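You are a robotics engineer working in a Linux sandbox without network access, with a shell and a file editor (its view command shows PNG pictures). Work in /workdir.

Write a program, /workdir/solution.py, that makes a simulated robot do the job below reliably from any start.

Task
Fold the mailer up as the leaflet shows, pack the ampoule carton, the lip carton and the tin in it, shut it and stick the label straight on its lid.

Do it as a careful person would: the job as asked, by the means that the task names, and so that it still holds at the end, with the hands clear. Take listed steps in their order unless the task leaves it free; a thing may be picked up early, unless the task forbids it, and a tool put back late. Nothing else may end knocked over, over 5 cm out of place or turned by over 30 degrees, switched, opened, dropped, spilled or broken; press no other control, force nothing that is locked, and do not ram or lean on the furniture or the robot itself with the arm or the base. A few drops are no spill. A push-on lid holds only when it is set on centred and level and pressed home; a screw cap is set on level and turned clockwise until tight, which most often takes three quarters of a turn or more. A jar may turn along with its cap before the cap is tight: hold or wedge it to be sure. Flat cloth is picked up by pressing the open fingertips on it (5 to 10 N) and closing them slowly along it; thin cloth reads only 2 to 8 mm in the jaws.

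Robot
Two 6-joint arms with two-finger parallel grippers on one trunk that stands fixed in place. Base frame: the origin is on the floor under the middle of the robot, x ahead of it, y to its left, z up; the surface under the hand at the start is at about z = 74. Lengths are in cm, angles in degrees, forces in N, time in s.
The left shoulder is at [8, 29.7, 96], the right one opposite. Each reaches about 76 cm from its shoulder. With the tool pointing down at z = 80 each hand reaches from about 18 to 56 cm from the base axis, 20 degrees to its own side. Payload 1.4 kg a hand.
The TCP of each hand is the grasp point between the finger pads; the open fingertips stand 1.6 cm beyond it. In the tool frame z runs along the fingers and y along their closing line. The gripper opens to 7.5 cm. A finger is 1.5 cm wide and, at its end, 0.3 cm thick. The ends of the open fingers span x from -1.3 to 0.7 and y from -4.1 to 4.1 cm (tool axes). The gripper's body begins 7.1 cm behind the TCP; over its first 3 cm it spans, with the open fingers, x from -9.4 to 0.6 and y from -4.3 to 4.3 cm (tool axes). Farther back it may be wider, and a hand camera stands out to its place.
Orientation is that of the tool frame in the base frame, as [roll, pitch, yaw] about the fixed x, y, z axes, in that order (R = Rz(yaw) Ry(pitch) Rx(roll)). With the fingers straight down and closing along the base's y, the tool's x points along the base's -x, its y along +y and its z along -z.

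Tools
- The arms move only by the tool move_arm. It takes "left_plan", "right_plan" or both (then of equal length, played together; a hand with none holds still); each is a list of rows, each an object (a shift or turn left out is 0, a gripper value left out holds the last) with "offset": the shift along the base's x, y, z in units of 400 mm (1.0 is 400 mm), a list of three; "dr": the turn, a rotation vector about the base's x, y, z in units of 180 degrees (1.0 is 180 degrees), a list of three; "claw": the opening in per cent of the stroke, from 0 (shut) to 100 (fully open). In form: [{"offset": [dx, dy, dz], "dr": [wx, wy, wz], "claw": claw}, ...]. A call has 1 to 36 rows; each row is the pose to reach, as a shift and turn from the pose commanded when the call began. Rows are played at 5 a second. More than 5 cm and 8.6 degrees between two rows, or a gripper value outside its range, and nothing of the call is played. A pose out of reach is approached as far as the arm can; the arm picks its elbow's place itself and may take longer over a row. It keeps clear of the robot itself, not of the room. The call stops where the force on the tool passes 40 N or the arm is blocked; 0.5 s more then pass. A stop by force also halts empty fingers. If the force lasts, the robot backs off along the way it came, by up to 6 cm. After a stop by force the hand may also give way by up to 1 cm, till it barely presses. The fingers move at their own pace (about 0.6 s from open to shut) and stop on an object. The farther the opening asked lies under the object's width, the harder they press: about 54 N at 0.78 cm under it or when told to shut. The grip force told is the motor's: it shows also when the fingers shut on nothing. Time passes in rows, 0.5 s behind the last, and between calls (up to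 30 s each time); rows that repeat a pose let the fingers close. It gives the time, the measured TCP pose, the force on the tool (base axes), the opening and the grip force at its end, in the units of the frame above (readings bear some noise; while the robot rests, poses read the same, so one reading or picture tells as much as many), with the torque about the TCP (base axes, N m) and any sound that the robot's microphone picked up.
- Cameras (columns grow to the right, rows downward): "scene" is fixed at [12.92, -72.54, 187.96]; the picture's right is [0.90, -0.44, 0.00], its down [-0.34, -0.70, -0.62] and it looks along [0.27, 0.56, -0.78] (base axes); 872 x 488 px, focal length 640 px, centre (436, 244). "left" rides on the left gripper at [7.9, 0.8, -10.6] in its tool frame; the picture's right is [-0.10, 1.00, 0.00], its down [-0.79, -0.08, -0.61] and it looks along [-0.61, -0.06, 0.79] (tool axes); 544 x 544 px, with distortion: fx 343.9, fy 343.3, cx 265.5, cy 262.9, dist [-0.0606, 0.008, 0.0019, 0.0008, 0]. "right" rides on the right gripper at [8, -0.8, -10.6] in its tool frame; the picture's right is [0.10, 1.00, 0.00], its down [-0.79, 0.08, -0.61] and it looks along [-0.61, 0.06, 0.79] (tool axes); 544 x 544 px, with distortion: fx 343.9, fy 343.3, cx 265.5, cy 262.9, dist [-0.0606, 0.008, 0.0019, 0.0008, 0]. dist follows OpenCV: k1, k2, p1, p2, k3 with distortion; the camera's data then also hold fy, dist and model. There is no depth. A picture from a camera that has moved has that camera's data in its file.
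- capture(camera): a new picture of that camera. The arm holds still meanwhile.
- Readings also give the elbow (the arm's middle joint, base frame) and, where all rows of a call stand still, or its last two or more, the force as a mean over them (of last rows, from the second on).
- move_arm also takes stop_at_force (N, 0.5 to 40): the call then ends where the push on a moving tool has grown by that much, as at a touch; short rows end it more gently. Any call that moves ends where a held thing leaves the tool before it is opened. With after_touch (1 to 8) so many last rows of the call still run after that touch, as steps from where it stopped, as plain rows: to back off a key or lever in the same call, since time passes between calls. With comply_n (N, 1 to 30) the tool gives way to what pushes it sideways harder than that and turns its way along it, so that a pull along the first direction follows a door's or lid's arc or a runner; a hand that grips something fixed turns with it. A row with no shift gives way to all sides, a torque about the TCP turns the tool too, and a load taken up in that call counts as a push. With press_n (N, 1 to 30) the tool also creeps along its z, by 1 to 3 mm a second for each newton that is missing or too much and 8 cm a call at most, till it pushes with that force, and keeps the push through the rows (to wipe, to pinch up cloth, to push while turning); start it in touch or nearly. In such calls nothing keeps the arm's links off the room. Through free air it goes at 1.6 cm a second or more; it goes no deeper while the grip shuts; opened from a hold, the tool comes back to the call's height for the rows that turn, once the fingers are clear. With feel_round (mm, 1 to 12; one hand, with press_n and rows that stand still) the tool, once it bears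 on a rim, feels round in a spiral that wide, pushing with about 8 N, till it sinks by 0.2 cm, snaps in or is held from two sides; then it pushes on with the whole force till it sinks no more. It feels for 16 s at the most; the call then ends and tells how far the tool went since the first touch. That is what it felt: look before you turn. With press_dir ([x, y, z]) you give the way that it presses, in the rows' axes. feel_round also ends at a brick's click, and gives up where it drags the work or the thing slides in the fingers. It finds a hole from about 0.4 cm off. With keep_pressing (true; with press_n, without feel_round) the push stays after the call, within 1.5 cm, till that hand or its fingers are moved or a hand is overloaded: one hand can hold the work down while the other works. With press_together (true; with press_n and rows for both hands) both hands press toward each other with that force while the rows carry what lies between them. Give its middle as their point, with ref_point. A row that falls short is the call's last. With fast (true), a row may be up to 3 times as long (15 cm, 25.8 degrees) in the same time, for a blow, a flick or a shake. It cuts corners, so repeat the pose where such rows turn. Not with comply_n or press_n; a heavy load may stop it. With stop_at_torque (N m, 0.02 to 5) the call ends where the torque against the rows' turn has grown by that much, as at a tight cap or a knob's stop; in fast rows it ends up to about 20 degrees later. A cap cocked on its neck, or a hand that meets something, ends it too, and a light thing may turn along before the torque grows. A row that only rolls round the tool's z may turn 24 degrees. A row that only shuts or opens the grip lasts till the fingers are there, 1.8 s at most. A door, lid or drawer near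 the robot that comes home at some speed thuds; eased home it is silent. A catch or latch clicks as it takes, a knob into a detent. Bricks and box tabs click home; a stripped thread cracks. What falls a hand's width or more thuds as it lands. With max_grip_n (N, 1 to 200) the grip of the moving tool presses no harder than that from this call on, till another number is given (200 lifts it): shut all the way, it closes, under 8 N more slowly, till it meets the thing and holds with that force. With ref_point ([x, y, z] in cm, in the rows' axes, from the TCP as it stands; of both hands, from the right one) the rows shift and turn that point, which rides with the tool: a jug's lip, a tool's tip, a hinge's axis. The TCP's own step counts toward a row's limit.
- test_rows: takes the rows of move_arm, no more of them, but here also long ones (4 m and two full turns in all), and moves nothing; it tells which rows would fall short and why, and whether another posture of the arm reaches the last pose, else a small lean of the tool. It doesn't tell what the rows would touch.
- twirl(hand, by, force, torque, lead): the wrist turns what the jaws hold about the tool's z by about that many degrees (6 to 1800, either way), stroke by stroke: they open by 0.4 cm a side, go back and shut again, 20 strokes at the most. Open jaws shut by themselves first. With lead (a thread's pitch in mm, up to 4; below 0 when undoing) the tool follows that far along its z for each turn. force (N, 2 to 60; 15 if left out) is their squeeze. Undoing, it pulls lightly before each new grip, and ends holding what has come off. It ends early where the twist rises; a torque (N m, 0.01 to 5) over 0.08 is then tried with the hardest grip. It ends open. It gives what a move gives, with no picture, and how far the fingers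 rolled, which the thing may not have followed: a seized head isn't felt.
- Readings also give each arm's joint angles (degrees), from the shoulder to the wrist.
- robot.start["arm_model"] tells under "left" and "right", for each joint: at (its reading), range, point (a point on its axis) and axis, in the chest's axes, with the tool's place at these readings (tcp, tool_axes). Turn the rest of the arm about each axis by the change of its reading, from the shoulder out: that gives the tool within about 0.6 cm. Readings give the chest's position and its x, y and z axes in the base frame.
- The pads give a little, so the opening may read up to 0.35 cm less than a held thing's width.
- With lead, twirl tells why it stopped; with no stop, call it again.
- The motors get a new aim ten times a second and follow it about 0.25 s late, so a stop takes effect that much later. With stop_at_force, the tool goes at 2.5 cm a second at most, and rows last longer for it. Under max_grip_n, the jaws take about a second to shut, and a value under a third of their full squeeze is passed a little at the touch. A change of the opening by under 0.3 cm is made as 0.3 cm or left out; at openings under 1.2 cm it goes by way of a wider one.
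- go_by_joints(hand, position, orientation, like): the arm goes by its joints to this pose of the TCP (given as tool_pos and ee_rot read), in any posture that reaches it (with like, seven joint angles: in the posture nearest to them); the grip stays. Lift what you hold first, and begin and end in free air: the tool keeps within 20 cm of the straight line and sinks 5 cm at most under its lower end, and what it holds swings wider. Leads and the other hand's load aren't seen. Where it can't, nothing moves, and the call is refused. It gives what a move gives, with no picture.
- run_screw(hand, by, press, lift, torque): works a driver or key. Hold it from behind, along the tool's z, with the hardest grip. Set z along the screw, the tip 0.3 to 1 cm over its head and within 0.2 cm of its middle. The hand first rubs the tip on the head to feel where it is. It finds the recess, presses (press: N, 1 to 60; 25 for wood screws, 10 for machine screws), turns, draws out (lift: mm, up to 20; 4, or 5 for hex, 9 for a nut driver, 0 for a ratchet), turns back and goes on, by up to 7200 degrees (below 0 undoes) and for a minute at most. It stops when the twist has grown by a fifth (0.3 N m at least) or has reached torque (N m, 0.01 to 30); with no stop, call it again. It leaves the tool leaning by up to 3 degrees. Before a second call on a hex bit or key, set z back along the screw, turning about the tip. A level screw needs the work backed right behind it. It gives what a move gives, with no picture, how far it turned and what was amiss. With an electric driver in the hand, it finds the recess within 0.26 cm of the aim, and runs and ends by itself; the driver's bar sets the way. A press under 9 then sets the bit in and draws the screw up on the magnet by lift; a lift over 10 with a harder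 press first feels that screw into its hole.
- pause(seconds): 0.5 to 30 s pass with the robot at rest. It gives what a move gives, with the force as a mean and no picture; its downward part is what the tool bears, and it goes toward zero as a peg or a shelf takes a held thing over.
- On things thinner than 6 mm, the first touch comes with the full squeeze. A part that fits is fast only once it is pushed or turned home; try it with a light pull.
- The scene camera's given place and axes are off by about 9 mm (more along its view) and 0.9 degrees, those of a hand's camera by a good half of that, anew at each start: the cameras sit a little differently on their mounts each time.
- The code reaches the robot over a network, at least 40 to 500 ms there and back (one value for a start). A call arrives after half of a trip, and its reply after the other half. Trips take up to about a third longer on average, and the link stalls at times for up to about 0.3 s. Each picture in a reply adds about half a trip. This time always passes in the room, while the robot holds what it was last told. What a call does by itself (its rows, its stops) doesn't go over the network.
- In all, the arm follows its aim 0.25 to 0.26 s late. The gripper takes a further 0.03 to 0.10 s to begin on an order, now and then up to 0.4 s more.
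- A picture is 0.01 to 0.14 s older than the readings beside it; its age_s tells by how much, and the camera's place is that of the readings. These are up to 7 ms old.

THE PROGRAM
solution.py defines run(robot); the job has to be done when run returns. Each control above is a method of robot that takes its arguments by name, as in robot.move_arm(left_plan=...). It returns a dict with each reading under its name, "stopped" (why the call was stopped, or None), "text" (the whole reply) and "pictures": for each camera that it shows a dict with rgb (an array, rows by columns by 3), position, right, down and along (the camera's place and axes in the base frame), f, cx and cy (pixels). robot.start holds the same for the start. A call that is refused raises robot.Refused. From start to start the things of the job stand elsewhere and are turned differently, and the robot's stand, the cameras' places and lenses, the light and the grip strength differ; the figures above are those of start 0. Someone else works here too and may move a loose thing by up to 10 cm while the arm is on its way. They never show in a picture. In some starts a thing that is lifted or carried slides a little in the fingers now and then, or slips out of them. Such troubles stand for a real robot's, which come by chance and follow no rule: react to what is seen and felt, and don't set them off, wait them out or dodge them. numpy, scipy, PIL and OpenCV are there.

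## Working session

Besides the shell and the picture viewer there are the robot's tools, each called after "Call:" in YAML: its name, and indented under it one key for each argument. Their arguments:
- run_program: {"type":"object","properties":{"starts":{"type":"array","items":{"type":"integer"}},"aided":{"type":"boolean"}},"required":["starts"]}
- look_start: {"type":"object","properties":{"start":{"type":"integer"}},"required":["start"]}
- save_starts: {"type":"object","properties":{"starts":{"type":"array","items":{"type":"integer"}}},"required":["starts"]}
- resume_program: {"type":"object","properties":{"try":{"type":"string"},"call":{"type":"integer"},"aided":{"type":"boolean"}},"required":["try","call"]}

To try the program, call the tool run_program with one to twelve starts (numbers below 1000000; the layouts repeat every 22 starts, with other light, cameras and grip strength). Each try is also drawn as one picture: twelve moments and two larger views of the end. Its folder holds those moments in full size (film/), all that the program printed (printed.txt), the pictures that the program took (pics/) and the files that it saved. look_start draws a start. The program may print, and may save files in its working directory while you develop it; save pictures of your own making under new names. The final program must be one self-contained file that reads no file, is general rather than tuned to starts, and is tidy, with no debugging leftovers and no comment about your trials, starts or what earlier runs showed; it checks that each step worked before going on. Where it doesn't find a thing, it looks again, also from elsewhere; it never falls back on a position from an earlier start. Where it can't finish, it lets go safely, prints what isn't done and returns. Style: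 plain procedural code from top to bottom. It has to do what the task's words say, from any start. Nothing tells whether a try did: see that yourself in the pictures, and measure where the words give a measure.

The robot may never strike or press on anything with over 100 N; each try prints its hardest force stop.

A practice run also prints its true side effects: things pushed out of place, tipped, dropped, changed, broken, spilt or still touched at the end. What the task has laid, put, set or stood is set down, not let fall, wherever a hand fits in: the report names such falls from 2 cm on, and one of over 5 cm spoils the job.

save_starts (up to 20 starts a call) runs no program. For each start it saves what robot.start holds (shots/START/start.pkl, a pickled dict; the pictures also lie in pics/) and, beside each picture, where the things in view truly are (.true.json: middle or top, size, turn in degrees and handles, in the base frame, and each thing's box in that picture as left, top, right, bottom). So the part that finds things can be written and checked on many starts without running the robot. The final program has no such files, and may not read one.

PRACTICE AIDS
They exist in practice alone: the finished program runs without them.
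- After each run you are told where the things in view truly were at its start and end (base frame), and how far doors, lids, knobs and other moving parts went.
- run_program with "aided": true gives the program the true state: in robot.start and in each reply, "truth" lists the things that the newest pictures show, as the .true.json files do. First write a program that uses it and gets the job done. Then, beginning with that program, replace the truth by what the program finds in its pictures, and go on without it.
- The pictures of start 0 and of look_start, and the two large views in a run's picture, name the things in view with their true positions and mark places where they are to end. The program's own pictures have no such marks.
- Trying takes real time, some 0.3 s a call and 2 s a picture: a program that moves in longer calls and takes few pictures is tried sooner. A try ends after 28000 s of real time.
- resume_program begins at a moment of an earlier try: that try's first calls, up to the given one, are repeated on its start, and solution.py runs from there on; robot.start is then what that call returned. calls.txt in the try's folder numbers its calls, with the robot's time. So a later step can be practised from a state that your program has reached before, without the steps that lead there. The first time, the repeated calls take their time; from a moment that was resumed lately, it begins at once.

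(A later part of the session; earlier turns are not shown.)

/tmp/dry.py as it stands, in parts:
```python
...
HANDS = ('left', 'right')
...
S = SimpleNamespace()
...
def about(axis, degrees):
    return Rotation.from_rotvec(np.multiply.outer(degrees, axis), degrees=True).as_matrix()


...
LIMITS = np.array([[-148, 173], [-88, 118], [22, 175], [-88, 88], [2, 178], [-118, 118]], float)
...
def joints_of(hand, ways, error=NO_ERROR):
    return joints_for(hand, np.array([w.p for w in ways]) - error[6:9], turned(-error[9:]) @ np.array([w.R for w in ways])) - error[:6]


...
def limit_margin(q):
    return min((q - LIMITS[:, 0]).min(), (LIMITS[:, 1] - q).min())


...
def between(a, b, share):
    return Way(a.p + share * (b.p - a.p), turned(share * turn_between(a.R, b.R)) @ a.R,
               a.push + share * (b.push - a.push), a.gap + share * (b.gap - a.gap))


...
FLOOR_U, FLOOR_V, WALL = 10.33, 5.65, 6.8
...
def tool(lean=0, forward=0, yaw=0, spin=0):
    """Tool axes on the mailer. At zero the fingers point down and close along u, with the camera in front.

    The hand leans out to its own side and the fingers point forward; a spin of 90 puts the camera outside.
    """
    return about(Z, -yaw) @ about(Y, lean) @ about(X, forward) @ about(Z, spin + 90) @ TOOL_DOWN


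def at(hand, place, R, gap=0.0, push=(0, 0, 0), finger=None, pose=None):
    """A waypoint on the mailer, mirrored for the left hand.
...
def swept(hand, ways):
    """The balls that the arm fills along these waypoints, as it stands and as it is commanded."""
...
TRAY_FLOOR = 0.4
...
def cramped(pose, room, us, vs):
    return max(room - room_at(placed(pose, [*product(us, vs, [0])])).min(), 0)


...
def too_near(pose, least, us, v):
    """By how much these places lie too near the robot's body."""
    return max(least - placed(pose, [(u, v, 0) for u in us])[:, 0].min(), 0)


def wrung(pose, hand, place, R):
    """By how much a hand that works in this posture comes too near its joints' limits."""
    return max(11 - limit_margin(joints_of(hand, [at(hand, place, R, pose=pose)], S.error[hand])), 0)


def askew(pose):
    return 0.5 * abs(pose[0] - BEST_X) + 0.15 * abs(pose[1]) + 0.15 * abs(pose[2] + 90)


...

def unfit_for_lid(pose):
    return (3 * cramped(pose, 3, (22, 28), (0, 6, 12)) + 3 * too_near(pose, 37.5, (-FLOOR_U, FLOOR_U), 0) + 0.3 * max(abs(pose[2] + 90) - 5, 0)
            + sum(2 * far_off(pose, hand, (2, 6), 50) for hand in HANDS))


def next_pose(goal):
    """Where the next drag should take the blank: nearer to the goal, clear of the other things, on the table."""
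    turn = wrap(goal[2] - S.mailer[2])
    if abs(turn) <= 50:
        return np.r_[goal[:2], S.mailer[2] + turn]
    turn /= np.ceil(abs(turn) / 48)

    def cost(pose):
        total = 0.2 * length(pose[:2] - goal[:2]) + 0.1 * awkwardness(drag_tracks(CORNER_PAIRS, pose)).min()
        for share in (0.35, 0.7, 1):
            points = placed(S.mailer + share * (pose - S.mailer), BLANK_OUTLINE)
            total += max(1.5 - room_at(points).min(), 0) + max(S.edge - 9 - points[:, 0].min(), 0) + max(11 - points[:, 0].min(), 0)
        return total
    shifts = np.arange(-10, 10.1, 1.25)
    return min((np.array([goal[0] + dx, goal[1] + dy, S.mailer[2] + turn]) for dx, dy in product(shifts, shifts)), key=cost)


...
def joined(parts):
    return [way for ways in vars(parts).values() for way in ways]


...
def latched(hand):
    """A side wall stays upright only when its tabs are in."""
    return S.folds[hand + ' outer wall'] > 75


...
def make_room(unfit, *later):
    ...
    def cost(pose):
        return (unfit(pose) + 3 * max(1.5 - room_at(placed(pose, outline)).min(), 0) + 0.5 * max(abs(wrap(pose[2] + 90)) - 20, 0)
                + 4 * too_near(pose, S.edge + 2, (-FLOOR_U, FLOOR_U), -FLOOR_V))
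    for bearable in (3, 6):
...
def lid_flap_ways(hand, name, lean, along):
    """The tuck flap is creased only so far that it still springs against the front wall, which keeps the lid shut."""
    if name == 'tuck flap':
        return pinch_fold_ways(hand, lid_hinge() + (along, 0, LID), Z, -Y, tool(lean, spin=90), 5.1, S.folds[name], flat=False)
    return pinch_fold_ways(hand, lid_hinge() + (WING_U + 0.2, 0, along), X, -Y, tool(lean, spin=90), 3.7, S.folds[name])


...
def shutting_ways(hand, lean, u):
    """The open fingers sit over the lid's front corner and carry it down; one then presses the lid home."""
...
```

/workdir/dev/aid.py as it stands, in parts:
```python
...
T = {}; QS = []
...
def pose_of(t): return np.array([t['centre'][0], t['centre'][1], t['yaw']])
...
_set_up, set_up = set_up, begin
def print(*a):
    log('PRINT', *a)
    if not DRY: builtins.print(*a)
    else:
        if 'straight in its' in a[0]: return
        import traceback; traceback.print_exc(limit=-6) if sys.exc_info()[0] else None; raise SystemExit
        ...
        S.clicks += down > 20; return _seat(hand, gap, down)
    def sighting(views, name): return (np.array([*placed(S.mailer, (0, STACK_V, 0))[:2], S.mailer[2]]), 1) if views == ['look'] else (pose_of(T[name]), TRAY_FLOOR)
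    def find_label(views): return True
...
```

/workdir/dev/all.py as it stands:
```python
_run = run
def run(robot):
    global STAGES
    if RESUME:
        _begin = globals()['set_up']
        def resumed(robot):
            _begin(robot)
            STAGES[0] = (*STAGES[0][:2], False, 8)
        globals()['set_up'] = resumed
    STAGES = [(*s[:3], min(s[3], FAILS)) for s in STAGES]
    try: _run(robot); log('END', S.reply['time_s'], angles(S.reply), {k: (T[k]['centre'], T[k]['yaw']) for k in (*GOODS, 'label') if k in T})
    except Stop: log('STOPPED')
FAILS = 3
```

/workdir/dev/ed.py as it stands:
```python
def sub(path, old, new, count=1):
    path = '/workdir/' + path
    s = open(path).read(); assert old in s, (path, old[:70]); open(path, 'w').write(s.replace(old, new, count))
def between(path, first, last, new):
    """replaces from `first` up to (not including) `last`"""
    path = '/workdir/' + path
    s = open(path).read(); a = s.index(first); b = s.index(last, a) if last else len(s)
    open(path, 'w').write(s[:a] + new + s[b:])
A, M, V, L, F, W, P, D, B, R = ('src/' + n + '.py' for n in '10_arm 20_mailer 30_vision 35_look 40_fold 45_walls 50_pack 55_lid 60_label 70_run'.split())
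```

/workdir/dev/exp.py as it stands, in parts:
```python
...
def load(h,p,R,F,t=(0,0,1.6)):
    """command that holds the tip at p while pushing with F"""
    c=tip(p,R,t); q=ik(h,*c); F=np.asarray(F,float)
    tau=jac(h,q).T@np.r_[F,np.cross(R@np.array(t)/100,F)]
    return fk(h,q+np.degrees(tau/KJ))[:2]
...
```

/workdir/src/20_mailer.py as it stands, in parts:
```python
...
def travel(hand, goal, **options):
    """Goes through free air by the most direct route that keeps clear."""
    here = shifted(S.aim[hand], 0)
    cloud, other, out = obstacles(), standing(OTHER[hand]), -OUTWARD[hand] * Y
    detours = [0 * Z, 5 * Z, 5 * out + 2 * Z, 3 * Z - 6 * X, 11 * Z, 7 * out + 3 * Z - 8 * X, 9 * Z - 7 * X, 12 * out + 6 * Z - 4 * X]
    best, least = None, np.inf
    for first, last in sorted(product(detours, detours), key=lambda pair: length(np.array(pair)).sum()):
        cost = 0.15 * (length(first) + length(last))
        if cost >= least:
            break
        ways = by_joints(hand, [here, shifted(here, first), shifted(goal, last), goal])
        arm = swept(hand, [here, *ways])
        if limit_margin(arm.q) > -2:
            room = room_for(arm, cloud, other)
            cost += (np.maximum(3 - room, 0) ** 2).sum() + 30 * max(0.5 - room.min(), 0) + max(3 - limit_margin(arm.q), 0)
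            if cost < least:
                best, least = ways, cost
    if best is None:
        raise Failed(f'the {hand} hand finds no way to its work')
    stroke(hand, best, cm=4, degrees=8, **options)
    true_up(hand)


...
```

```bash
cd /workdir && python3 - <<'EOF'
exec(open('dev/ed.py').read())
sub('dev/aid.py', "else (pose_of(T[name]), TRAY_FLOOR)", "else (pose_of(T[name]) + (0, 0, 90 * (name[0] == 'a')), TRAY_FLOOR)")
EOF
cat > dev/lidmap.py <<'EOF'
exec(open('/workdir/dev/vis.py').read())
class Rb: start = pickle.load(open('/workdir/shots/0/start.pkl','rb'))
set_up(Rb)
S.folds.update({'back wall':88,'lid':0})
def mm(hand,ways):
    arm=swept(hand,ways); m=np.minimum(arm.q-LIMITS[:,0],LIMITS[:,1]-arm.q)
    r,j=np.unravel_index(m.argmin(),m.shape); return m.min(),j+1,arm.q[:,2].min()
for yaw in (-100,-90,-80):
    for x in (36.5,38.5,41,44):
        line=''
        for y in (-10,-5,0,5,10):
            S.mailer=np.array([x,y,yaw],float)
            a=mm('left',joined(lid_flap_ways('left','left wing',60,5.2)))
            b=mm('right',joined(lid_flap_ways('right','right wing',60,5.2)))
            c=mm('right',joined(lid_flap_ways('right','tuck flap',52,1)))
            d=mm('left',joined(shutting_ways('left',35,2)))
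            line+=' |'+''.join(' %3.0f J%d %2.0f'%t for t in (a,b,c,d))
        print(yaw,x,line)
EOF
python3 dev/lidmap.py
```

```text
-100 36.5  |  27 J4 67   8 J6 94  23 J4 82 -24 J3 -2 |  15 J4 64  22 J6 103  33 J4 85  -1 J4 26 |   3 J4 59  28 J5 110  40 J4 85   4 J4 47 |  -9 J4 52  31 J5 115  46 J4 83   4 J4 57 | -22 J4 41  34 J5 117  49 J4 75   2 J4 63
-100 38.5  |  21 J4 56  10 J6 88  21 J4 76 -36 J3 -14 |   9 J4 53  24 J6 97  31 J4 78 -18 J3  4 |  -3 J4 47  28 J5 105  38 J4 79  -4 J4 31 | -16 J4 36  31 J5 110  43 J4 76  -1 J4 46 | -38 J4 10  34 J5 111  46 J4 68  -3 J4 53
-100 41  |  10 J4 35  12 J6 80  18 J4 66 -52 J3 -30 |  -2 J4 30  25 J6 90  27 J4 69 -34 J3 -12 | -21 J4 11  28 J5 97  34 J4 69 -24 J4  2 | -38 J4  3  30 J5 102  39 J4 67 -18 J4 13 | -55 J4 -8  34 J5 104  35 J3 57 -11 J4 35
-100 44  | -24 J3 -2  11 J4 69  12 J4 52 -72 J3 -50 | -29 J4 -6  26 J4 80  21 J4 55 -54 J3 -32 | -44 J4 -12  29 J5 88  28 J4 56 -44 J4 -18 | -60 J4 -21  30 J5 93  30 J3 52 -37 J4 -7 | -77 J4 -32  33 J5 94  17 J3 39 -35 J4  0
-90 36.5  |  30 J5 96  -2 J6 72   8 J4 65   8 J3 30 |  28 J5 93  10 J6 81  17 J4 68  16 J4 52 |  23 J6 88  23 J6 88  25 J4 68  17 J4 63 |  10 J6 81  28 J5 93  31 J4 65  15 J4 69 |  -2 J6 72  30 J5 96  34 J4 58  12 J4 73
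-90 38.5  |  30 J5 89  -4 J4 64   4 J4 56 -16 J3  6 |  28 J5 86  10 J4 73  14 J4 59  10 J4 39 |  23 J6 81  23 J6 81  21 J4 59  12 J4 53 |  10 J4 73  28 J5 86  27 J4 55  11 J4 61 |  -4 J4 64  30 J5 89  26 J3 48   8 J4 66
-90 41  |  30 J5 79  -9 J4 50  -3 J4 40 -31 J3 -9 |  28 J5 76   6 J4 62   7 J4 44 -14 J3  8 |  20 J4 71  20 J4 71  14 J4 44   4 J4 36 |   6 J4 62  28 J5 76  17 J3 39   5 J4 48 |  -9 J4 50  30 J5 79   1 J3 23   3 J4 54
-90 44  |  29 J5 66 -26 J4 13 -25 J4  4 -50 J3 -28 |  27 J4 62  -2 J4 44 -14 J3  8 -33 J3 -11 |  13 J4 55  13 J4 55 -15 J3  7 -20 J3  2 |  -2 J4 44  27 J4 62 -19 J3  3 -14 J4 12 | -26 J4 13  29 J5 66 -27 J3 -5  -8 J4 30
-80 36.5  |  34 J5 117 -22 J4 41 -11 J4 42  24 J4 53 |  31 J5 115  -9 J4 52  -2 J4 44  28 J4 66 |  28 J5 110   3 J4 59   5 J4 42  27 J4 74 |  22 J6 103  15 J4 64   9 J4 35  25 J4 80 |   8 J6 94  27 J4 67 -11 J3 11  21 J4 83
-80 38.5  |  34 J5 111 -38 J4 10 -26 J4 12  19 J4 41 |  31 J5 110 -16 J4 36 -15 J4 18  24 J4 57 |  28 J5 105  -3 J4 47 -11 J4 12  24 J4 67 |  24 J6 97   9 J4 53 -15 J3  7  22 J4 73 |  10 J6 88  21 J4 56 -24 J3 -2  18 J4 76
-80 41  |  34 J5 104 -55 J4 -8 -43 J4 -5 -11 J3 11 |  30 J5 102 -38 J4  3 -34 J4 -3  17 J4 44 |  28 J5 97 -21 J4 11 -28 J4 -5  19 J4 56 |  25 J6 90  -2 J4 30 -32 J3 -10  18 J4 63 |  12 J6 80  10 J4 35 -42 J3 -20  15 J4 67
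-80 44  |  33 J5 94 -77 J4 -32 -64 J4 -27 -29 J3 -7 |  30 J5 93 -60 J4 -21 -55 J4 -26 -13 J3  9 |  29 J5 88 -44 J4 -12 -50 J4 -27  10 J4 36 |  26 J4 80 -29 J4 -6 -55 J3 -33  11 J4 47 |  11 J4 69 -24 J3 -2 -64 J3 -42   8 J4 52
```

```bash
cd /workdir && cat >> dev/lidmap.py <<'EOF'
print()
def k(hand,place,R):
    q=joints_of(hand,[at(hand,place,R)]); m=np.minimum(q-LIMITS[:,0],LIMITS[:,1]-q)[0]; return m.min(),m.argmin()+1,q[0,2]
for yaw in (-100,-90,-80):
    for x in (36.5,38.5,41,44):
        line=''
        for y in (-10,-5,0,5,10):
            S.mailer=np.array([x,y,yaw],float)
            a=k('left',(16,7,15),tool(60,spin=90))
            b=k('right',(16,7,15),tool(60,spin=90))
            c=k('right',(5,7,26),tool(52,spin=90))
            d=k('left',(2,5.5,22),about(X,-8)@tool(35,spin=90))
            line+=' |'+''.join(' %3.0f J%d %2.0f'%t for t in (a,b,c,d))
        print(yaw,x,line)
EOF
python3 dev/lidmap.py | tail -12
```

```text
-100 36.5  |  29 J5 81  13 J6 105  29 J4 93 -26 J3 -4 |  27 J4 80  28 J5 113  39 J4 94  -3 J4 21 |  14 J6 76  29 J5 120  45 J5 94   4 J4 46 |   2 J6 71  33 J5 123  49 J5 91   5 J4 56 |  -9 J4 64  37 J5 124  53 J5 85   2 J4 62
-100 38.5  |  28 J5 73  15 J6 100  28 J4 87 -38 J3 -16 |  22 J4 71  28 J5 108  37 J4 89 -20 J3  2 |  10 J4 67  29 J5 115  44 J4 88  -5 J4 28 |  -2 J4 62  32 J5 118  48 J5 85  -1 J4 44 | -13 J4 53  37 J5 119  52 J4 79  -2 J4 52
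-100 41  |  27 J4 60  17 J6 93  26 J4 79 -54 J3 -32 |  16 J4 58  28 J5 102  34 J4 81 -36 J3 -14 |   4 J4 54  29 J5 108  41 J4 80 -25 J4  0 |  -9 J4 46  32 J5 111  46 J4 77 -19 J4 11 | -23 J4 33  36 J5 112  48 J4 71 -12 J4 32
-100 44  |  15 J4 38  19 J6 84  22 J4 68 -75 J3 -53 |   4 J4 35  28 J5 93  30 J4 70 -57 J3 -35 | -11 J4 24  29 J5 99  37 J4 69 -45 J4 -20 | -31 J4  7  32 J5 102  41 J4 66 -39 J4 -9 | -48 J4 -3  35 J5 103  36 J3 58 -36 J4 -2
-90 36.5  |  31 J5 105   1 J6 86  15 J4 79   6 J3 28 |  29 J5 104  14 J6 94  25 J4 81  16 J4 51 |  28 J5 100  28 J5 100  33 J4 80  17 J4 62 |  14 J6 94  29 J5 104  39 J4 77  16 J4 69 |   1 J6 86  31 J5 105  42 J4 71  12 J4 73
-90 38.5  |  31 J5 99   2 J6 79  12 J4 72 -17 J3  5 |  29 J5 97  15 J6 87  22 J4 74  10 J4 37 |  28 J5 93  28 J5 93  30 J4 73  13 J4 52 |  15 J6 87  29 J5 97  35 J4 70  12 J4 60 |   2 J6 79  31 J5 99  38 J4 63   9 J4 65
-90 41  |  31 J5 90   3 J4 70   8 J4 61 -32 J3 -10 |  29 J5 89  16 J6 78  18 J4 64 -15 J3  7 |  28 J5 85  28 J5 85  25 J4 63   4 J4 34 |  16 J6 78  29 J5 89  30 J4 59   5 J4 46 |   3 J4 70  31 J5 90  29 J3 51   3 J4 52
-90 44  |  30 J5 79  -2 J4 55   1 J4 44 -52 J3 -30 |  29 J5 77  12 J4 66  11 J4 47 -35 J3 -13 |  26 J4 73  26 J4 73  17 J4 46 -22 J3  0 |  12 J4 66  29 J5 77  18 J3 40 -15 J4 10 |  -2 J4 55  30 J5 79   1 J3 23  -9 J4 25
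-80 36.5  |  37 J5 124  -9 J4 64  -1 J4 63  26 J4 52 |  33 J5 123   2 J6 71   8 J4 64  28 J4 65 |  29 J5 120  14 J6 76  16 J4 62  28 J4 74 |  28 J5 113  27 J4 80  22 J4 58  25 J4 79 |  13 J6 105  29 J5 81  24 J4 49  22 J4 82
-80 38.5  |  37 J5 119 -13 J4 53  -5 J4 53  19 J3 41 |  32 J5 118  -2 J4 62   4 J4 54  24 J4 57 |  29 J5 115  10 J4 67  11 J4 52  24 J4 66 |  28 J5 108  22 J4 71  16 J4 46  23 J4 72 |  15 J6 100  28 J5 73  12 J3 34  19 J4 76
-80 41  |  36 J5 112 -23 J4 33 -14 J4 33 -12 J3 10 |  32 J5 111  -9 J4 46  -5 J4 36  17 J4 43 |  29 J5 108   4 J4 54   1 J4 32  19 J4 55 |  28 J5 102  16 J4 58  -9 J3 13  18 J4 62 |  17 J6 93  27 J4 60 -18 J3  4  15 J4 66
-80 44  |  35 J5 103 -48 J4 -3 -38 J4 -1 -30 J3 -8 |  32 J5 102 -31 J4  7 -29 J4  0 -14 J3  8 |  29 J5 99 -11 J4 24 -24 J3 -2   9 J4 34 |  28 J5 93   4 J4 35 -29 J3 -7  11 J4 46 |  19 J6 84  15 J4 38 -39 J3 -17   9 J4 51
```

```bash
cd /workdir && sed -i 's/(16,7,15)/(7,6.5,12)/; s/(5,7,26)/(1,8,22)/' dev/lidmap.py && python3 dev/lidmap.py | tail -8 | head -4
```

```text
-90 36.5  |  38 J5 105  26 J6 103  31 J4 86   6 J3 28 |  34 J5 108  29 J5 108  39 J4 86  16 J4 51 |  31 J5 109  31 J5 109  42 J5 83  17 J4 62 |  29 J5 108  34 J5 108  45 J5 78  16 J4 69 |  26 J6 103  38 J5 105  47 J3 69  12 J4 73
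-90 38.5  |  37 J5 99  26 J6 97  28 J4 79 -17 J3  5 |  34 J5 102  29 J5 101  36 J4 79  10 J4 37 |  31 J5 103  31 J5 103  42 J5 76  13 J4 52 |  29 J5 101  34 J5 102  44 J5 70  12 J4 60 |  26 J6 97  37 J5 99  39 J3 61   9 J4 65
-90 41  |  36 J5 91  26 J6 89  24 J4 69 -32 J3 -10 |  33 J5 94  29 J5 93  31 J4 69 -15 J3  7 |  30 J5 95  30 J5 95  37 J4 66   4 J4 34 |  29 J5 93  33 J5 94  37 J3 59   5 J4 46 |  26 J6 89  36 J5 91  26 J3 48   3 J4 52
-90 44  |  35 J5 80  26 J6 77  17 J4 55 -52 J3 -30 |  33 J5 84  28 J5 82  24 J4 54 -35 J3 -13 |  30 J5 84  30 J5 84  28 J3 50 -22 J3  0 |  28 J5 82  33 J5 84  19 J3 41 -15 J4 10 |  26 J6 77  35 J5 80 -10 J3 12  -9 J4 25
```

```bash
cd /workdir && sed -i 's/(7,6.5,12)/(19,8.5,15.5)/; s/(1,8,22)/(6,9,27)/' dev/lidmap.py && python3 dev/lidmap.py | tail -8 | head -4
python3 - <<'EOF'
exec(open('dev/ed.py').read())
between(F, "def wrung(", "def askew", '''def wrung(pose, hand, place, R):
    """By how much a hand that works in this posture comes too near its joints' limits, or stretches its arm."""
    q = joints_of(hand, [at(hand, place, R, pose=pose)], S.error[hand])
    return max(11 - limit_margin(q), 0) + 0.25 * max(50 - q[0, 2], 0)


''')
between(F, "def unfit_for_lid(", "def next_pose", '''def unfit_for_lid(pose):
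    postures = [(hand, (19, 8.5, 15.5), tool(60, spin=90)) for hand in HANDS]
    postures += [('right', (6, 9, 27), tool(52, spin=90)), ('left', (2, 5.5, 22), about(X, -8) @ tool(35, spin=90))]
    return (3 * cramped(pose, 3, (22, 28), (0, 6, 12)) + 3 * too_near(pose, 36.5, (-FLOOR_U, FLOOR_U), 0)
            + sum(wrung(pose, *posture) for posture in postures))


''')
sub('src/42_slide.py', "+ 4 * too_near(pose, S.edge + 2, (-FLOOR_U, FLOOR_U), -FLOOR_V))", "+ 4 * too_near(pose, S.edge + (0 if latched('right') else 2), (-FLOOR_U, FLOOR_U), -FLOOR_V))")
EOF
dev/mk dev/all.py; cp solution.py /tmp/dry.py; time (for k in 0 6 10 12 20 21 8 2; do echo $k; done | xargs -P2 -I{} sh -c 'python3 /tmp/dry.py {} > /tmp/dry_{}.txt 2>&1'); for k in 0 6 10 12 20 21 8 2; do echo "--- $k"; grep -v -E '^(END|PRINT The label is not|> fold_front_ear|  File|    )' /tmp/dry_$k.txt | cut -c1-200; done
```

```text
-90 36.5  |  30 J5 99  -5 J6 75   8 J4 68   6 J3 28 |  28 J5 96   7 J6 84  18 J4 71  16 J4 51 |  20 J6 91  20 J6 91  26 J4 71  17 J4 62 |   7 J6 84  28 J5 96  32 J4 68  16 J4 69 |  -5 J6 75  30 J5 99  35 J4 62  12 J4 73
-90 38.5  |  30 J5 93  -4 J4 67   5 J4 60 -17 J3  5 |  28 J5 90   8 J6 77  14 J4 63  10 J4 37 |  21 J6 84  21 J6 84  22 J4 62  13 J4 52 |   8 J6 77  28 J5 90  28 J4 59  12 J4 60 |  -4 J4 67  30 J5 93  30 J3 52   9 J4 65
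-90 41  |  29 J5 84  -9 J4 55  -1 J4 46 -32 J3 -10 |  28 J5 80   5 J4 66   9 J4 50 -15 J3  7 |  19 J4 75  19 J4 75  16 J4 49   4 J4 34 |   5 J4 66  28 J5 80  21 J4 45   5 J4 46 |  -9 J4 55  29 J5 84  12 J3 34   3 J4 52
-90 44  |  29 J5 71 -18 J4 32 -20 J4 10 -52 J3 -30 |  27 J4 68  -1 J4 50  -9 J4 13 -35 J3 -13 |  13 J4 61  13 J4 61  -9 J3 13 -22 J3  0 |  -1 J4 50  27 J4 68 -13 J3  9 -15 J4 10 | -18 J4 32  29 J5 71 -22 J3  0  -9 J4 25
--- 0
  choose hold_down l {'place': (4.8, 4.7), 'lean': 48, 'forward': -10, 'turn': (0, 45)} cost 6.9 margin 20 q3 50 strain 18 room 0.3 (4.1s) cloud 5.6 ball 38 row 4/8 at [-15.  -6.   5.] table 3.2 beam 
> slide_box [ 42.21  -0.04 -93.4 ] (array([ 38.5,  -9. , -90. ]),)
> slide_box [ 38.5  -9.  -90. ] (array([ 36.5,  12. , -90. ]),)
  choose hold_down l {'place': (3, 0), 'lean': 10, 'forward': 10, 'turn': (0, 90)} cost 3.5 margin 44 q3 120 strain 15 room 0.8 (3.2s) cloud 0.8 ball 19 row 4/9 at [ 2.  7. 19.] table 8.3 beam 9.2 arm
> slide_box [ 36.5  12.  -90. ] (array([ 38.5,   4.5, -90. ]),)
  plan ampoule carton ('left', (25, 0), 0, 0) take 0.0 lay [ 5.78  0.   12.  ]
  TRAVEL left lay_good room 0.7 margin 8 cloud 0.7 ball 55 row 16/27 at [-9.  7. 18.] table 15.4 beam 14.9 arm 20.0
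  plan lip carton ('left', (15, 0), 0, 0) take 0.0 lay [  2.89 -10.    12.  ]
  plan tin ('left', (35, 0), 30, 0) take 0.0 lay [ 0. 90.  0.]
dry ok 707.2 s 315 calls 74 looks
--- 6
> slide_box [ 37.64 -11.45 -87.64] (array([ 40.5, -12. , -80. ]),)
> slide_box [ 40.5 -12.  -80. ] (array([ 39.5,   0. , -90. ]),)
> slide_box [ 39.5   0.  -90. ] (array([ 38.5,  -1.5, -90. ]),)
  plan ampoule carton ('left', (45, 0), 0, 0) take 0.0 lay [ 6.15  0.   12.  ]
  TRAVEL left lay_good room -1.1 margin 26 cloud -1.1 ball 55 row 17/28 at [-9.  7. 18.] table 10.5 beam 14.2 arm 18.5
  plan lip carton ('left', (45, 0), 0, 0) take 0.0 lay [ 4.37  0.   12.  ]
  plan tin ('left', (35, 0), 0, 0) take 0.0 lay [ 0. 90.  0.]
dry ok 726.8 s 322 calls 78 looks
--- 10
> slide_box [ 38.61   6.91 -86.56] (array([  36.5,    4.5, -100. ]),)
> slide_box [  36.5    4.5 -100. ] (array([ 36.5,  18. , -90. ]),)
  TRAVEL right arrive room -0.1 margin 6 cloud 4.0 ball 47 row 4/14 at [15.  6. 15.] table 12.6 beam -0.1 arm 7.0
  choose hold_down l {'place': (3, 0), 'lean': 20, 'forward': 10, 'turn': (25, 90)} cost 4.3 margin 32 q3 131 strain 18 room 0.8 (3.7s) cloud 0.8 ball 19 row 4/9 at [-1.  7. 20.] table 7.3 beam 4.8 ar
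  choose plan_roll r {'tilt': 28} cost 4.1 margin 12 q3 90 strain 0 room 0.5 (0.0s) cloud 0.5 ball 25 row 3/24 at [39.  6.  8.] table 3.0 beam 3.7
> slide_box [ 36.5  18.  -90. ] (array([ 36.5,   7.5, -80. ]),)
  plan ampoule carton ('left', (25, 0), 0, 0) take 0.0 lay [  5.3 -10.   12. ]
  TRAVEL left lay_good room 0.3 margin 44 cloud 0.3 ball 55 row 14/27 at [-15.   6.  15.] table 15.4 beam 13.2 arm 22.9
  plan lip carton ('left', (15, 0), 180, 0) take 0.0 lay [  2.89 -10.    12.  ]
  plan tin ('left', (35, 0), 30, 0) take 0.0 lay [ 0. 90.  0.]
  choose plan_lid_flap r {'lean': 60, 'along': 5.2} cost 3.8 margin 21 q3 65 strain 2 room 0.6 (0.1s) cloud 0.6 ball 53 row 17/24 at [ 9.  3. 20.] table 9.1 beam 21.6
dry ok 749.8 s 327 calls 82 looks
--- 12
> slide_box [ 40.57  -3.43 -87.06] (array([  41.5,   -1.5, -100. ]),)
  choose hold_down l {'place': (3, 0), 'lean': 10, 'forward': 10, 'turn': (0, 90)} cost 4.2 margin 44 q3 84 strain 18 room 0.9 (3.0s) cloud 0.9 ball 19 row 4/9 at [ 2.  7. 19.] table 8.3 beam 13.9 arm
  choose plan_roll r {'tilt': 28} cost 5.1 margin 2 q3 127 strain 0 room 2.0 (0.0s) 
> slide_box [  41.5   -1.5 -100. ] (array([ 37.5,   0. , -90. ]),)
  plan ampoule carton ('left', (25, 0), 0, 0) take 0.0 lay [  5.3 -10.   12. ]
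  TRAVEL left lay_good room 0.6 margin 18 cloud 0.6 ball 55 row 17/28 at [-13.   6.  16.] table 15.4 beam 13.7 arm 15.8
  plan lip carton ('left', (15, 0), 180, 0) take 0.0 lay [  2.89 -10.    12.  ]
  plan tin ('left', (35, 0), 30, 0) take 0.0 lay [ 0. 90.  0.]
dry ok 713.6 s 312 calls 76 looks
--- 20
> slide_box [ 38.49   4.99 -93.42] (array([  38.5,    0. , -100. ]),)
> slide_box [  38.5    0.  -100. ] (array([ 36.5,  18. , -90. ]),)
  choose hold_down l {'place': (3, 0), 'lean': 20, 'forward': 10, 'turn': (25, 90)} cost 4.3 margin 32 q3 131 strain 18 room 0.8 (3.7s) cloud 0.8 ball 19 row 4/9 at [-1.  7. 20.] table 7.3 beam 4.8 ar
> slide_box [ 36.5  18.  -90. ] (array([ 38.5,   7.5, -90. ]),)
  plan ampoule carton ('left', (25, 0), 0, 0) take 0.0 lay [ 5.78  0.   12.  ]
  plan lip carton ('left', (15, 0), 180, 0) take 0.0 lay [  3.75 -10.    12.  ]
  plan tin ('left', (35, 0), 30, 0) take 0.0 lay [ 0. 90.  0.]
  choose plan_lid_flap l {'lean': 60, 'along': 4.6} cost 6.6 margin 4 q3 69 strain 2 room 0.6 (0.1s) cloud 0.6 ball 45 row 16/24 at [-9.  5. 18.] table 8.5 beam 21.1
dry ok 748.4 s 327 calls 82 looks
--- 21
> slide_box [ 40.01   0.87 -89.21] (array([ 40.5,  -9. , -90. ]),)
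> slide_box [ 40.5  -9.  -90. ] (array([ 40.5,   3. , -90. ]),)
> slide_box [ 40.5   3.  -90. ] (array([ 38.5,   3. , -90. ]),)
  plan ampoule carton ('left', (35, 0), 0, 0) take 0.0 lay [ 5.65  0.   12.  ]
  TRAVEL left lay_good room 0.5 margin 8 cloud 0.5 ball 55 row 17/27 at [-9.  7. 18.] table 13.1 beam 14.6 arm 20.6
  plan lip carton ('left', (15, 0), 0, 0) take 0.0 lay [  2.89 -10.    12.  ]
  plan tin ('left', (35, 0), 30, 0) take 0.0 lay [ 0. 90.  0.]
dry ok 704.8 s 315 calls 74 looks
--- 8
> slide_box [ 37.79  -0.58 -93.27] (array([  36.5,    3. , -100. ]),)
> slide_box [  36.5    3.  -100. ] (array([  36.5,    0. , -100. ]),)
> slide_box [  36.5    0.  -100. ] (array([ 36.5,  15. , -90. ]),)
  TRAVEL right arrive room -0.1 margin 18 cloud 5.9 ball 47 row 5/14 at [13.  6. 16.] table 12.6 beam -0.1 arm 7.2
  choose hold_down l {'place': (3, 0), 'lean': 20, 'forward': 10, 'turn': (25, 90)} cost 3.2 margin 35 q3 129 strain 18 room 1.1 (3.3s) 
> slide_box [ 36.5  15.  -90. ] (array([ 38.5,   3. , -90. ]),)
  plan ampoule carton ('left', (25, 0), 0, 0) take 0.0 lay [ 5.78  0.   12.  ]
  plan lip carton ('left', (15, 0), 0, 0) take 0.0 lay [  2.89 -10.    12.  ]
  plan tin ('left', (35, 0), 30, 0) take 0.0 lay [ 0. 90.  0.]
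  choose plan_lid_flap r {'lean': 60, 'along': 5.2} cost 3.8 margin 28 q3 84 strain 2 room 0.6 (0.1s) cloud 0.6 ball 53 row 17/24 at [ 9.  3. 20.] table 9.1 beam 21.2
  TRAVEL right take_label room 0.8 margin 6 cloud 0.8 ball 39 row 16/17 at [42. -1.  6.] table 3.5 beam 6.1 arm 48.5
dry ok 733.4 s 330 calls 80 looks
--- 2
> slide_box [ 37.52  -6.83 -90.43] (array([ 37.5,  -9. , -90. ]),)
> slide_box [ 37.5  -9.  -90. ] (array([ 38.5,   6. , -90. ]),)
> slide_box [ 38.5   6.  -90. ] (array([ 38.5,   0. , -90. ]),)
  plan ampoule carton ('left', (25, 0), 0, 0) take 0.0 lay [  5.3 -10.   12. ]
  plan lip carton ('left', (15, 0), 0, 0) take 0.0 lay [  2.89 -10.    12.  ]
  plan tin ('left', (35, 0), 0, 0) take 0.0 lay [ 0. 90.  0.]
dry ok 720.0 s 321 calls 78 looks
real	2m5.823s
user	4m5.585s
sys	0m0.666s
```

```bash
cd /workdir && python3 - <<'EOF'
exec(open('dev/ed.py').read())
sub(M, "12 * out + 6 * Z - 4 * X]", "12 * out + 6 * Z - 4 * X,\n               2 * Z - 17 * X]")
EOF
dev/mk dev/all.py -d 6 | grep -E "TRAVEL|dry ok"
```

```text
  TRAVEL left lay_good room -1.1 margin 26 cloud -1.1 ball 55 row 17/28 at [-9.  7. 18.] table 10.5 beam 14.2 arm 18.5
dry ok 726.4 s 322 calls 78 looks
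```

Call:
run_program:
  starts: [0,13,3,17]
  aided: true

```text
start 0: the program ran to its end; ended at 506 s after 291 calls; force stops 3, the hardest at 40 N; side effects: none; picture: runs/072_start0/film.png
truly, at the start (base frame, cm): mailer middle [41.0, 0.2, 74.1], turned -74.0 degrees; ampoule carton middle [59.5, 38.5, 75.2], turned -88.0 degrees; mailer inside top [41.4, 0.3, 74.3], turned -74.0 degrees; lip carton middle [41.5, 38.5, 75.2], turned -88.0 degrees; tin middle [48.8, 38.5, 75.2], turned -90.0 degrees; label middle [50.7, -33.2, 81.5], turned -111.0 degrees; mailer left inner wall middle [35.1, 20.5, 74.1], turned to 0.0 degrees (shut 90.0, open 0.0); mailer left wall top middle [36.1, 17.0, 74.1], turned to 0.0 degrees (shut 90.0, open 0.0); mailer left outer wall middle [37.2, 13.4, 74.1], turned to -0.0 degrees (shut 90.0, open 0.0); mailer left front ear middle [29.0, 9.7, 74.1], turned to -0.0 degrees (shut 90.0, open 0.0); mailer left back ear middle [46.1, 14.6, 74.1], turned to 0.0 degrees (shut 90.0, open 0.0); label feeder middle [54.7, -34.8, 77.7], turned -111.0 degrees; mailer right inner wall middle [46.9, -20.2, 74.1], turned to 0.0 degrees (shut 90.0, open 0.0); mailer right front ear middle [35.9, -14.3, 74.1], turned to -0.0 degrees (shut 90.0, open 0.0); goods tray middle [52.0, 38.5, 74.6], turned -90.0 degrees; mailer right wall top middle [45.8, -16.6, 74.1], turned to 0.0 degrees (shut 90.0, open 0.0)
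truly, at the end (base frame, cm): mailer middle [35.9, 3.3, 74.1], turned -90.0 degrees; ampoule carton middle [59.5, 38.5, 75.2], turned -88.0 degrees; mailer inside top [36.3, 3.3, 74.3], turned -90.0 degrees; lip carton middle [41.5, 38.5, 75.2], turned -88.0 degrees; tin middle [48.8, 38.5, 75.2], turned -90.0 degrees; label middle [50.7, -33.2, 81.5], turned -111.0 degrees; mailer left lid wing middle [42.1, 15.0, 86.4], turned to 0.1 degrees (shut 90.0, open 0.0); mailer left wall top middle [35.9, 13.4, 80.9], turned to 91.8 degrees (shut 90.0, open 0.0); mailer right inner wall middle [35.9, -17.7, 74.9], turned to 11.6 degrees (shut 90.0, open 0.0); mailer left outer wall middle [35.9, 13.7, 77.6], turned to 89.6 degrees (shut 90.0, open 0.0); mailer right lid wing middle [42.0, -8.4, 86.4], turned to 0.1 degrees (shut 90.0, open 0.0); mailer left inner wall middle [35.9, 13.0, 77.6], turned to 87.5 degrees (shut 90.0, open 0.0); mailer right wall top middle [35.9, -14.1, 74.2], turned to 1.6 degrees (shut 90.0, open 0.0); mailer tuck flap middle [42.4, 3.3, 95.0], turned to 0.0 degrees (shut 90.0, open 0.0); mailer right front ear middle [32.6, -6.6, 77.5], turned to 91.7 degrees (shut 90.0, open 0.0); mailer right outer wall middle [35.9, -10.4, 74.1], turned to -0.0 degrees (shut 90.0, open 0.0)
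truly, parts that move: mailer left inner wall turns from 90 (shut) to 0 (open) degrees: 0 at the start, -0.7 to 110.6 on the way, 87.5 at the end; mailer left wall top turns from 90 (shut) to 0 (open) degrees: 0 at the start, -0.8 to 93.3 on the way, 91.8 at the end; mailer left outer wall turns from 90 (shut) to 0 (open) degrees: -0 at the start, -0 to 90 on the way, 89.6 at the end; mailer left front ear turns from 90 (shut) to 0 (open) degrees: -0 at the start, -75.7 to 172 on the way, 89.5 at the end; mailer left back ear turns from 90 (shut) to 0 (open) degrees: 0 at the start, 0 to 172 on the way, 89.5 at the end; mailer right inner wall turns from 90 (shut) to 0 (open) degrees: 0 at the start, -0.1 to 34.5 on the way, 11.6 at the end; mailer right front ear turns from 90 (shut) to 0 (open) degrees: -0 at the start, -75.7 to 172 on the way, 91.7 at the end; mailer right wall top turns from 90 (shut) to 0 (open) degrees: 0 at the start, -0.1 to 16.8 on the way, 1.6 at the end
Trying again, as the right hand finds no posture for its work.
Trying again, as the right hand finds no posture for its work.
Trying again, as the right hand finds no posture for its work.
Stopped, as the right hand finds no posture for its work. Not done: folding the mailer, packing, shutting the lid, sticking the label on.

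start 13: the program ran to its end; ended at 1053 s after 518 calls; force stops 1, the hardest at 40 N; side effects: gift label is still touched; picture: runs/072_start13/film.png
truly, at the start (base frame, cm): mailer middle [39.2, -7.3, 74.1], turned -85.0 degrees; ampoule carton middle [54.1, 29.3, 75.2], turned -88.0 degrees; mailer inside top [39.6, -7.3, 74.3], turned -85.0 degrees; lip carton middle [36.1, 29.2, 75.2], turned -88.0 degrees; tin middle [43.4, 29.2, 75.2], turned -90.0 degrees; label middle [46.1, -43.4, 81.5], turned -93.0 degrees; mailer front wall middle [30.2, -8.1, 74.1], turned to 0.0 degrees (shut 90.0, open 0.0); mailer right front ear middle [31.4, -20.5, 74.1], turned to -0.0 degrees (shut 90.0, open 0.0); mailer left front ear middle [29.3, 4.4, 74.1], turned to -0.0 degrees (shut 90.0, open 0.0); mailer right outer wall middle [40.3, -21.0, 74.1], turned to -0.0 degrees (shut 90.0, open 0.0); mailer back wall middle [48.2, -6.5, 74.1], turned to -0.0 degrees (shut 90.0, open 0.0); mailer left outer wall middle [38.0, 6.4, 74.1], turned to -0.0 degrees (shut 90.0, open 0.0); mailer right wall top middle [40.7, -24.7, 74.1], turned to 0.0 degrees (shut 90.0, open 0.0); mailer left inner wall middle [37.4, 13.8, 74.1], turned to 0.0 degrees (shut 90.0, open 0.0); mailer left wall top middle [37.7, 10.1, 74.1], turned to 0.0 degrees (shut 90.0, open 0.0); mailer right back ear middle [49.1, -19.0, 74.1], turned to 0.0 degrees (shut 90.0, open 0.0)
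truly, at the end (base frame, cm): label middle [30.7, -30.6, 90.8], turned 1.0 degrees; mailer right wall top middle [42.1, -11.1, 81.0], turned to 89.5 degrees (shut 90.0, open 0.0); mailer right front ear middle [38.9, -11.2, 77.4], turned to 89.5 degrees (shut 90.0, open 0.0); mailer left wall top middle [41.5, 8.9, 81.0], turned to 86.6 degrees (shut 90.0, open 0.0); mailer right outer wall middle [42.1, -11.4, 77.6], turned to 89.6 degrees (shut 90.0, open 0.0); goods tray middle [46.7, 29.2, 74.6], turned -90.0 degrees; mailer right inner wall middle [42.1, -10.7, 77.6], turned to 89.9 degrees (shut 90.0, open 0.0); mailer right lid wing middle [42.2, -9.7, 78.3], turned to 102.8 degrees (shut 90.0, open 0.0); mailer left outer wall middle [41.5, 9.3, 77.6], turned to 89.6 degrees (shut 90.0, open 0.0); mailer left inner wall middle [41.5, 8.6, 77.6], turned to 92.8 degrees (shut 90.0, open 0.0); mailer left lid wing middle [41.7, 8.0, 78.2], turned to 92.8 degrees (shut 90.0, open 0.0); label feeder middle [50.3, -43.7, 77.7], turned -93.0 degrees; mailer lid middle [41.8, -1.1, 80.7], turned to 91.3 degrees (shut 90.0, open 0.0); mailer front wall middle [36.1, -1.3, 77.5], turned to 89.3 degrees (shut 90.0, open 0.0); mailer tuck flap middle [36.4, -1.2, 77.4], turned to 88.3 degrees (shut 90.0, open 0.0); mailer back wall middle [47.4, -0.9, 77.6], turned to 91.1 degrees (shut 90.0, open 0.0)
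truly, parts that move: mailer front wall turns from 90 (shut) to 0 (open) degrees: 0 at the start, 0 to 161.1 on the way, 89.3 at the end; mailer right front ear turns from 90 (shut) to 0 (open) degrees: -0 at the start, -76.8 to 172 on the way, 89.5 at the end; mailer left front ear turns from 90 (shut) to 0 (open) degrees: -0 at the start, -76.8 to 172 on the way, 89.5 at the end; mailer right outer wall turns from 90 (shut) to 0 (open) degrees: -0 at the start, -0 to 90.3 on the way, 89.6 at the end; mailer back wall turns from 90 (shut) to 0 (open) degrees: -0 at the start, -0.1 to 91.1 on the way, 91.1 at the end; mailer left outer wall turns from 90 (shut) to 0 (open) degrees: -0 at the start, -0 to 90.3 on the way, 89.6 at the end; mailer right wall top turns from 90 (shut) to 0 (open) degrees: 0 at the start, -0.1 to 90.2 on the way, 89.5 at the end; mailer left inner wall turns from 90 (shut) to 0 (open) degrees: 0 at the start, 0 to 109.5 on the way, 92.8 at the end
Trying again, as the tin is not seen to lie well in the box.
Trying again, as the left hand finds no posture for its work.
Trying again, as the left hand finds no posture for its work.
Trying again, as the left hand finds no posture for its work.
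Trying again, as the label is not in the hand.
Trying again, as the label is no longer where it was.
Trying again, as the label is no longer where it was.
Stopped, as the label is no longer where it was. Not done: sticking the label on.

start 3: the program ran to its end; ended at 628 s after 364 calls; force stops 1, the hardest at 40 N; side effects: none; picture: runs/072_start3/film.png
truly, at the start (base frame, cm): mailer middle [33.4, -3.6, 74.1], turned -97.0 degrees; ampoule carton middle [31.8, 30.9, 75.2], turned 92.0 degrees; mailer inside top [33.8, -3.7, 74.3], turned -97.0 degrees; lip carton middle [49.8, 31.0, 75.2], turned 92.0 degrees; tin middle [42.5, 31.0, 75.2], turned 90.0 degrees; label middle [41.6, -39.6, 81.5], turned -84.0 degrees; mailer front wall middle [24.5, -2.5, 74.1], turned to 0.0 degrees (shut 90.0, open 0.0); mailer right front ear middle [23.0, -14.9, 74.1], turned to -0.0 degrees (shut 90.0, open 0.0); mailer right outer wall middle [31.7, -17.3, 74.1], turned to -0.0 degrees (shut 90.0, open 0.0); mailer right wall top middle [31.2, -21.0, 74.1], turned to 0.0 degrees (shut 90.0, open 0.0); mailer back wall middle [42.4, -4.8, 74.1], turned to -0.0 degrees (shut 90.0, open 0.0); mailer left front ear middle [26.2, 9.9, 74.1], turned to -0.0 degrees (shut 90.0, open 0.0); mailer right back ear middle [40.7, -17.2, 74.1], turned to 0.0 degrees (shut 90.0, open 0.0); mailer right inner wall middle [30.7, -24.6, 74.1], turned to 0.0 degrees (shut 90.0, open 0.0); mailer left outer wall middle [35.2, 10.0, 74.1], turned to -0.0 degrees (shut 90.0, open 0.0); goods tray middle [39.3, 30.9, 74.6], turned 90.0 degrees
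truly, at the end (base frame, cm): mailer middle [38.4, 0.2, 74.1], turned -91.0 degrees; ampoule carton middle [31.8, 30.9, 75.2], turned 92.0 degrees; mailer inside top [38.8, 0.2, 74.3], turned -91.0 degrees; lip carton middle [49.8, 31.0, 75.2], turned 92.0 degrees; tin middle [42.5, 31.0, 75.2], turned 90.0 degrees; label middle [41.6, -39.6, 81.5], turned -84.0 degrees; mailer left lid wing middle [44.4, 11.9, 86.4], turned to 0.1 degrees (shut 90.0, open 0.0); mailer right lid wing middle [44.0, -11.6, 86.4], turned to 0.1 degrees (shut 90.0, open 0.0); goods tray middle [39.3, 30.9, 74.6], turned 90.0 degrees; mailer left wall top middle [38.5, 10.3, 81.0], turned to 87.2 degrees (shut 90.0, open 0.0); mailer right wall top middle [38.2, -9.8, 81.0], turned to 88.6 degrees (shut 90.0, open 0.0); mailer left outer wall middle [38.5, 10.6, 77.6], turned to 89.6 degrees (shut 90.0, open 0.0); mailer right front ear middle [35.1, -9.7, 77.4], turned to 89.5 degrees (shut 90.0, open 0.0); mailer right outer wall middle [38.2, -10.1, 77.6], turned to 89.6 degrees (shut 90.0, open 0.0); mailer left inner wall middle [38.5, 9.9, 77.6], turned to 92.2 degrees (shut 90.0, open 0.0); label feeder middle [45.9, -39.2, 77.7], turned -84.0 degrees
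truly, parts that move: mailer front wall turns from 90 (shut) to 0 (open) degrees: 0 at the start, 0 to 161.3 on the way, 89.3 at the end; mailer right front ear turns from 90 (shut) to 0 (open) degrees: -0 at the start, -77.7 to 172 on the way, 89.5 at the end; mailer right outer wall turns from 90 (shut) to 0 (open) degrees: -0 at the start, -0 to 90.4 on the way, 89.6 at the end; mailer right wall top turns from 90 (shut) to 0 (open) degrees: 0 at the start, -0.5 to 89.2 on the way, 88.6 at the end; mailer back wall turns from 90 (shut) to 0 (open) degrees: -0 at the start, -0.1 to 89.3 on the way, 89.3 at the end; mailer left front ear turns from 90 (shut) to 0 (open) degrees: -0 at the start, -77.7 to 172 on the way, 89.5 at the end; mailer right back ear turns from 90 (shut) to 0 (open) degrees: 0 at the start, 0 to 172 on the way, 89.5 at the end; mailer right inner wall turns from 90 (shut) to 0 (open) degrees: 0 at the start, -0.1 to 109.9 on the way, 90.8 at the end
Trying again, as the ampoule carton is no longer where it was.
Trying again, as the ampoule carton is no longer where it was.
Trying again, as the ampoule carton is no longer where it was.
Stopped, as the ampoule carton is no longer where it was. Not done: packing, shutting the lid, sticking the label on.

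start 17: the program ran to its end; ended at 921 s after 457 calls; force stops 2, the hardest at 40 N; side effects: gift label is still touched; picture: runs/072_start17/film.png
truly, at the start (base frame, cm): mailer middle [39.3, -9.8, 74.1], turned -70.0 degrees; ampoule carton middle [55.5, 29.3, 75.2], turned -85.0 degrees; mailer inside top [39.7, -9.7, 74.3], turned -70.0 degrees; lip carton middle [37.5, 28.3, 75.2], turned -85.0 degrees; tin middle [44.8, 28.7, 75.2], turned -87.0 degrees; label middle [47.2, -43.5, 81.5], turned -115.0 degrees; mailer front wall middle [30.8, -12.9, 74.1], turned to 0.0 degrees (shut 90.0, open 0.0); mailer left front ear middle [26.6, -1.1, 74.1], turned to -0.0 degrees (shut 90.0, open 0.0); mailer left outer wall middle [34.6, 3.1, 74.1], turned to -0.0 degrees (shut 90.0, open 0.0); mailer right front ear middle [35.2, -24.6, 74.1], turned to -0.0 degrees (shut 90.0, open 0.0); mailer back wall middle [47.8, -6.7, 74.1], turned to -0.0 degrees (shut 90.0, open 0.0); mailer left wall top middle [33.3, 6.6, 74.1], turned to 0.0 degrees (shut 90.0, open 0.0); mailer right outer wall middle [44.0, -22.7, 74.1], turned to -0.0 degrees (shut 90.0, open 0.0); mailer left back ear middle [43.4, 5.0, 74.1], turned to 0.0 degrees (shut 90.0, open 0.0); mailer left inner wall middle [32.1, 10.1, 74.1], turned to 0.0 degrees (shut 90.0, open 0.0); mailer right wall top middle [45.3, -26.2, 74.1], turned to 0.0 degrees (shut 90.0, open 0.0)
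truly, at the end (base frame, cm): label middle [31.8, -23.6, 91.0], turned -179.0 degrees; mailer left wall top middle [40.9, 13.0, 81.0], turned to 87.2 degrees (shut 90.0, open 0.0); mailer left outer wall middle [40.9, 13.3, 77.6], turned to 89.6 degrees (shut 90.0, open 0.0); mailer left lid wing middle [41.0, 12.1, 78.2], turned to 91.6 degrees (shut 90.0, open 0.0); mailer left inner wall middle [40.9, 12.6, 77.6], turned to 92.1 degrees (shut 90.0, open 0.0); mailer right wall top middle [41.1, -7.0, 80.9], turned to 93.6 degrees (shut 90.0, open 0.0); goods tray middle [48.0, 28.9, 74.6], turned -87.0 degrees; mailer right front ear middle [38.0, -7.1, 77.4], turned to 89.5 degrees (shut 90.0, open 0.0); mailer right outer wall middle [41.1, -7.4, 77.6], turned to 89.6 degrees (shut 90.0, open 0.0); mailer right inner wall middle [41.1, -6.7, 77.6], turned to 85.8 degrees (shut 90.0, open 0.0); mailer right lid wing middle [41.3, -5.6, 78.3], turned to 103.2 degrees (shut 90.0, open 0.0); mailer lid middle [41.0, 3.0, 80.7], turned to 91.5 degrees (shut 90.0, open 0.0); mailer front wall middle [35.3, 2.9, 77.5], turned to 89.4 degrees (shut 90.0, open 0.0); mailer tuck flap middle [35.6, 2.9, 77.4], turned to 88.1 degrees (shut 90.0, open 0.0); label feeder middle [51.1, -45.3, 77.7], turned -115.0 degrees; mailer back wall middle [46.6, 3.0, 77.6], turned to 90.9 degrees (shut 90.0, open 0.0)
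truly, parts that move: mailer front wall turns from 90 (shut) to 0 (open) degrees: 0 at the start, 0 to 161.1 on the way, 89.4 at the end; mailer left front ear turns from 90 (shut) to 0 (open) degrees: -0 at the start, -77 to 172 on the way, 89.5 at the end; mailer left outer wall turns from 90 (shut) to 0 (open) degrees: -0 at the start, -0 to 90.4 on the way, 89.6 at the end; mailer right front ear turns from 90 (shut) to 0 (open) degrees: -0 at the start, -77 to 172 on the way, 89.5 at the end; mailer back wall turns from 90 (shut) to 0 (open) degrees: -0 at the start, -0.1 to 91.1 on the way, 90.9 at the end; mailer left wall top turns from 90 (shut) to 0 (open) degrees: 0 at the start, 0 to 90.5 on the way, 87.2 at the end; mailer right outer wall turns from 90 (shut) to 0 (open) degrees: -0 at the start, -0 to 90.4 on the way, 89.6 at the end; mailer left back ear turns from 90 (shut) to 0 (open) degrees: 0 at the start, 0 to 172 on the way, 89.5 at the end
Trying again, as the tin is not seen to lie well in the box.
Trying again, as the label is not in the hand.
Trying again, as the label is no longer where it was.
Trying again, as the label is no longer where it was.
Stopped, as the label is no longer where it was. Not done: sticking the label on.
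```

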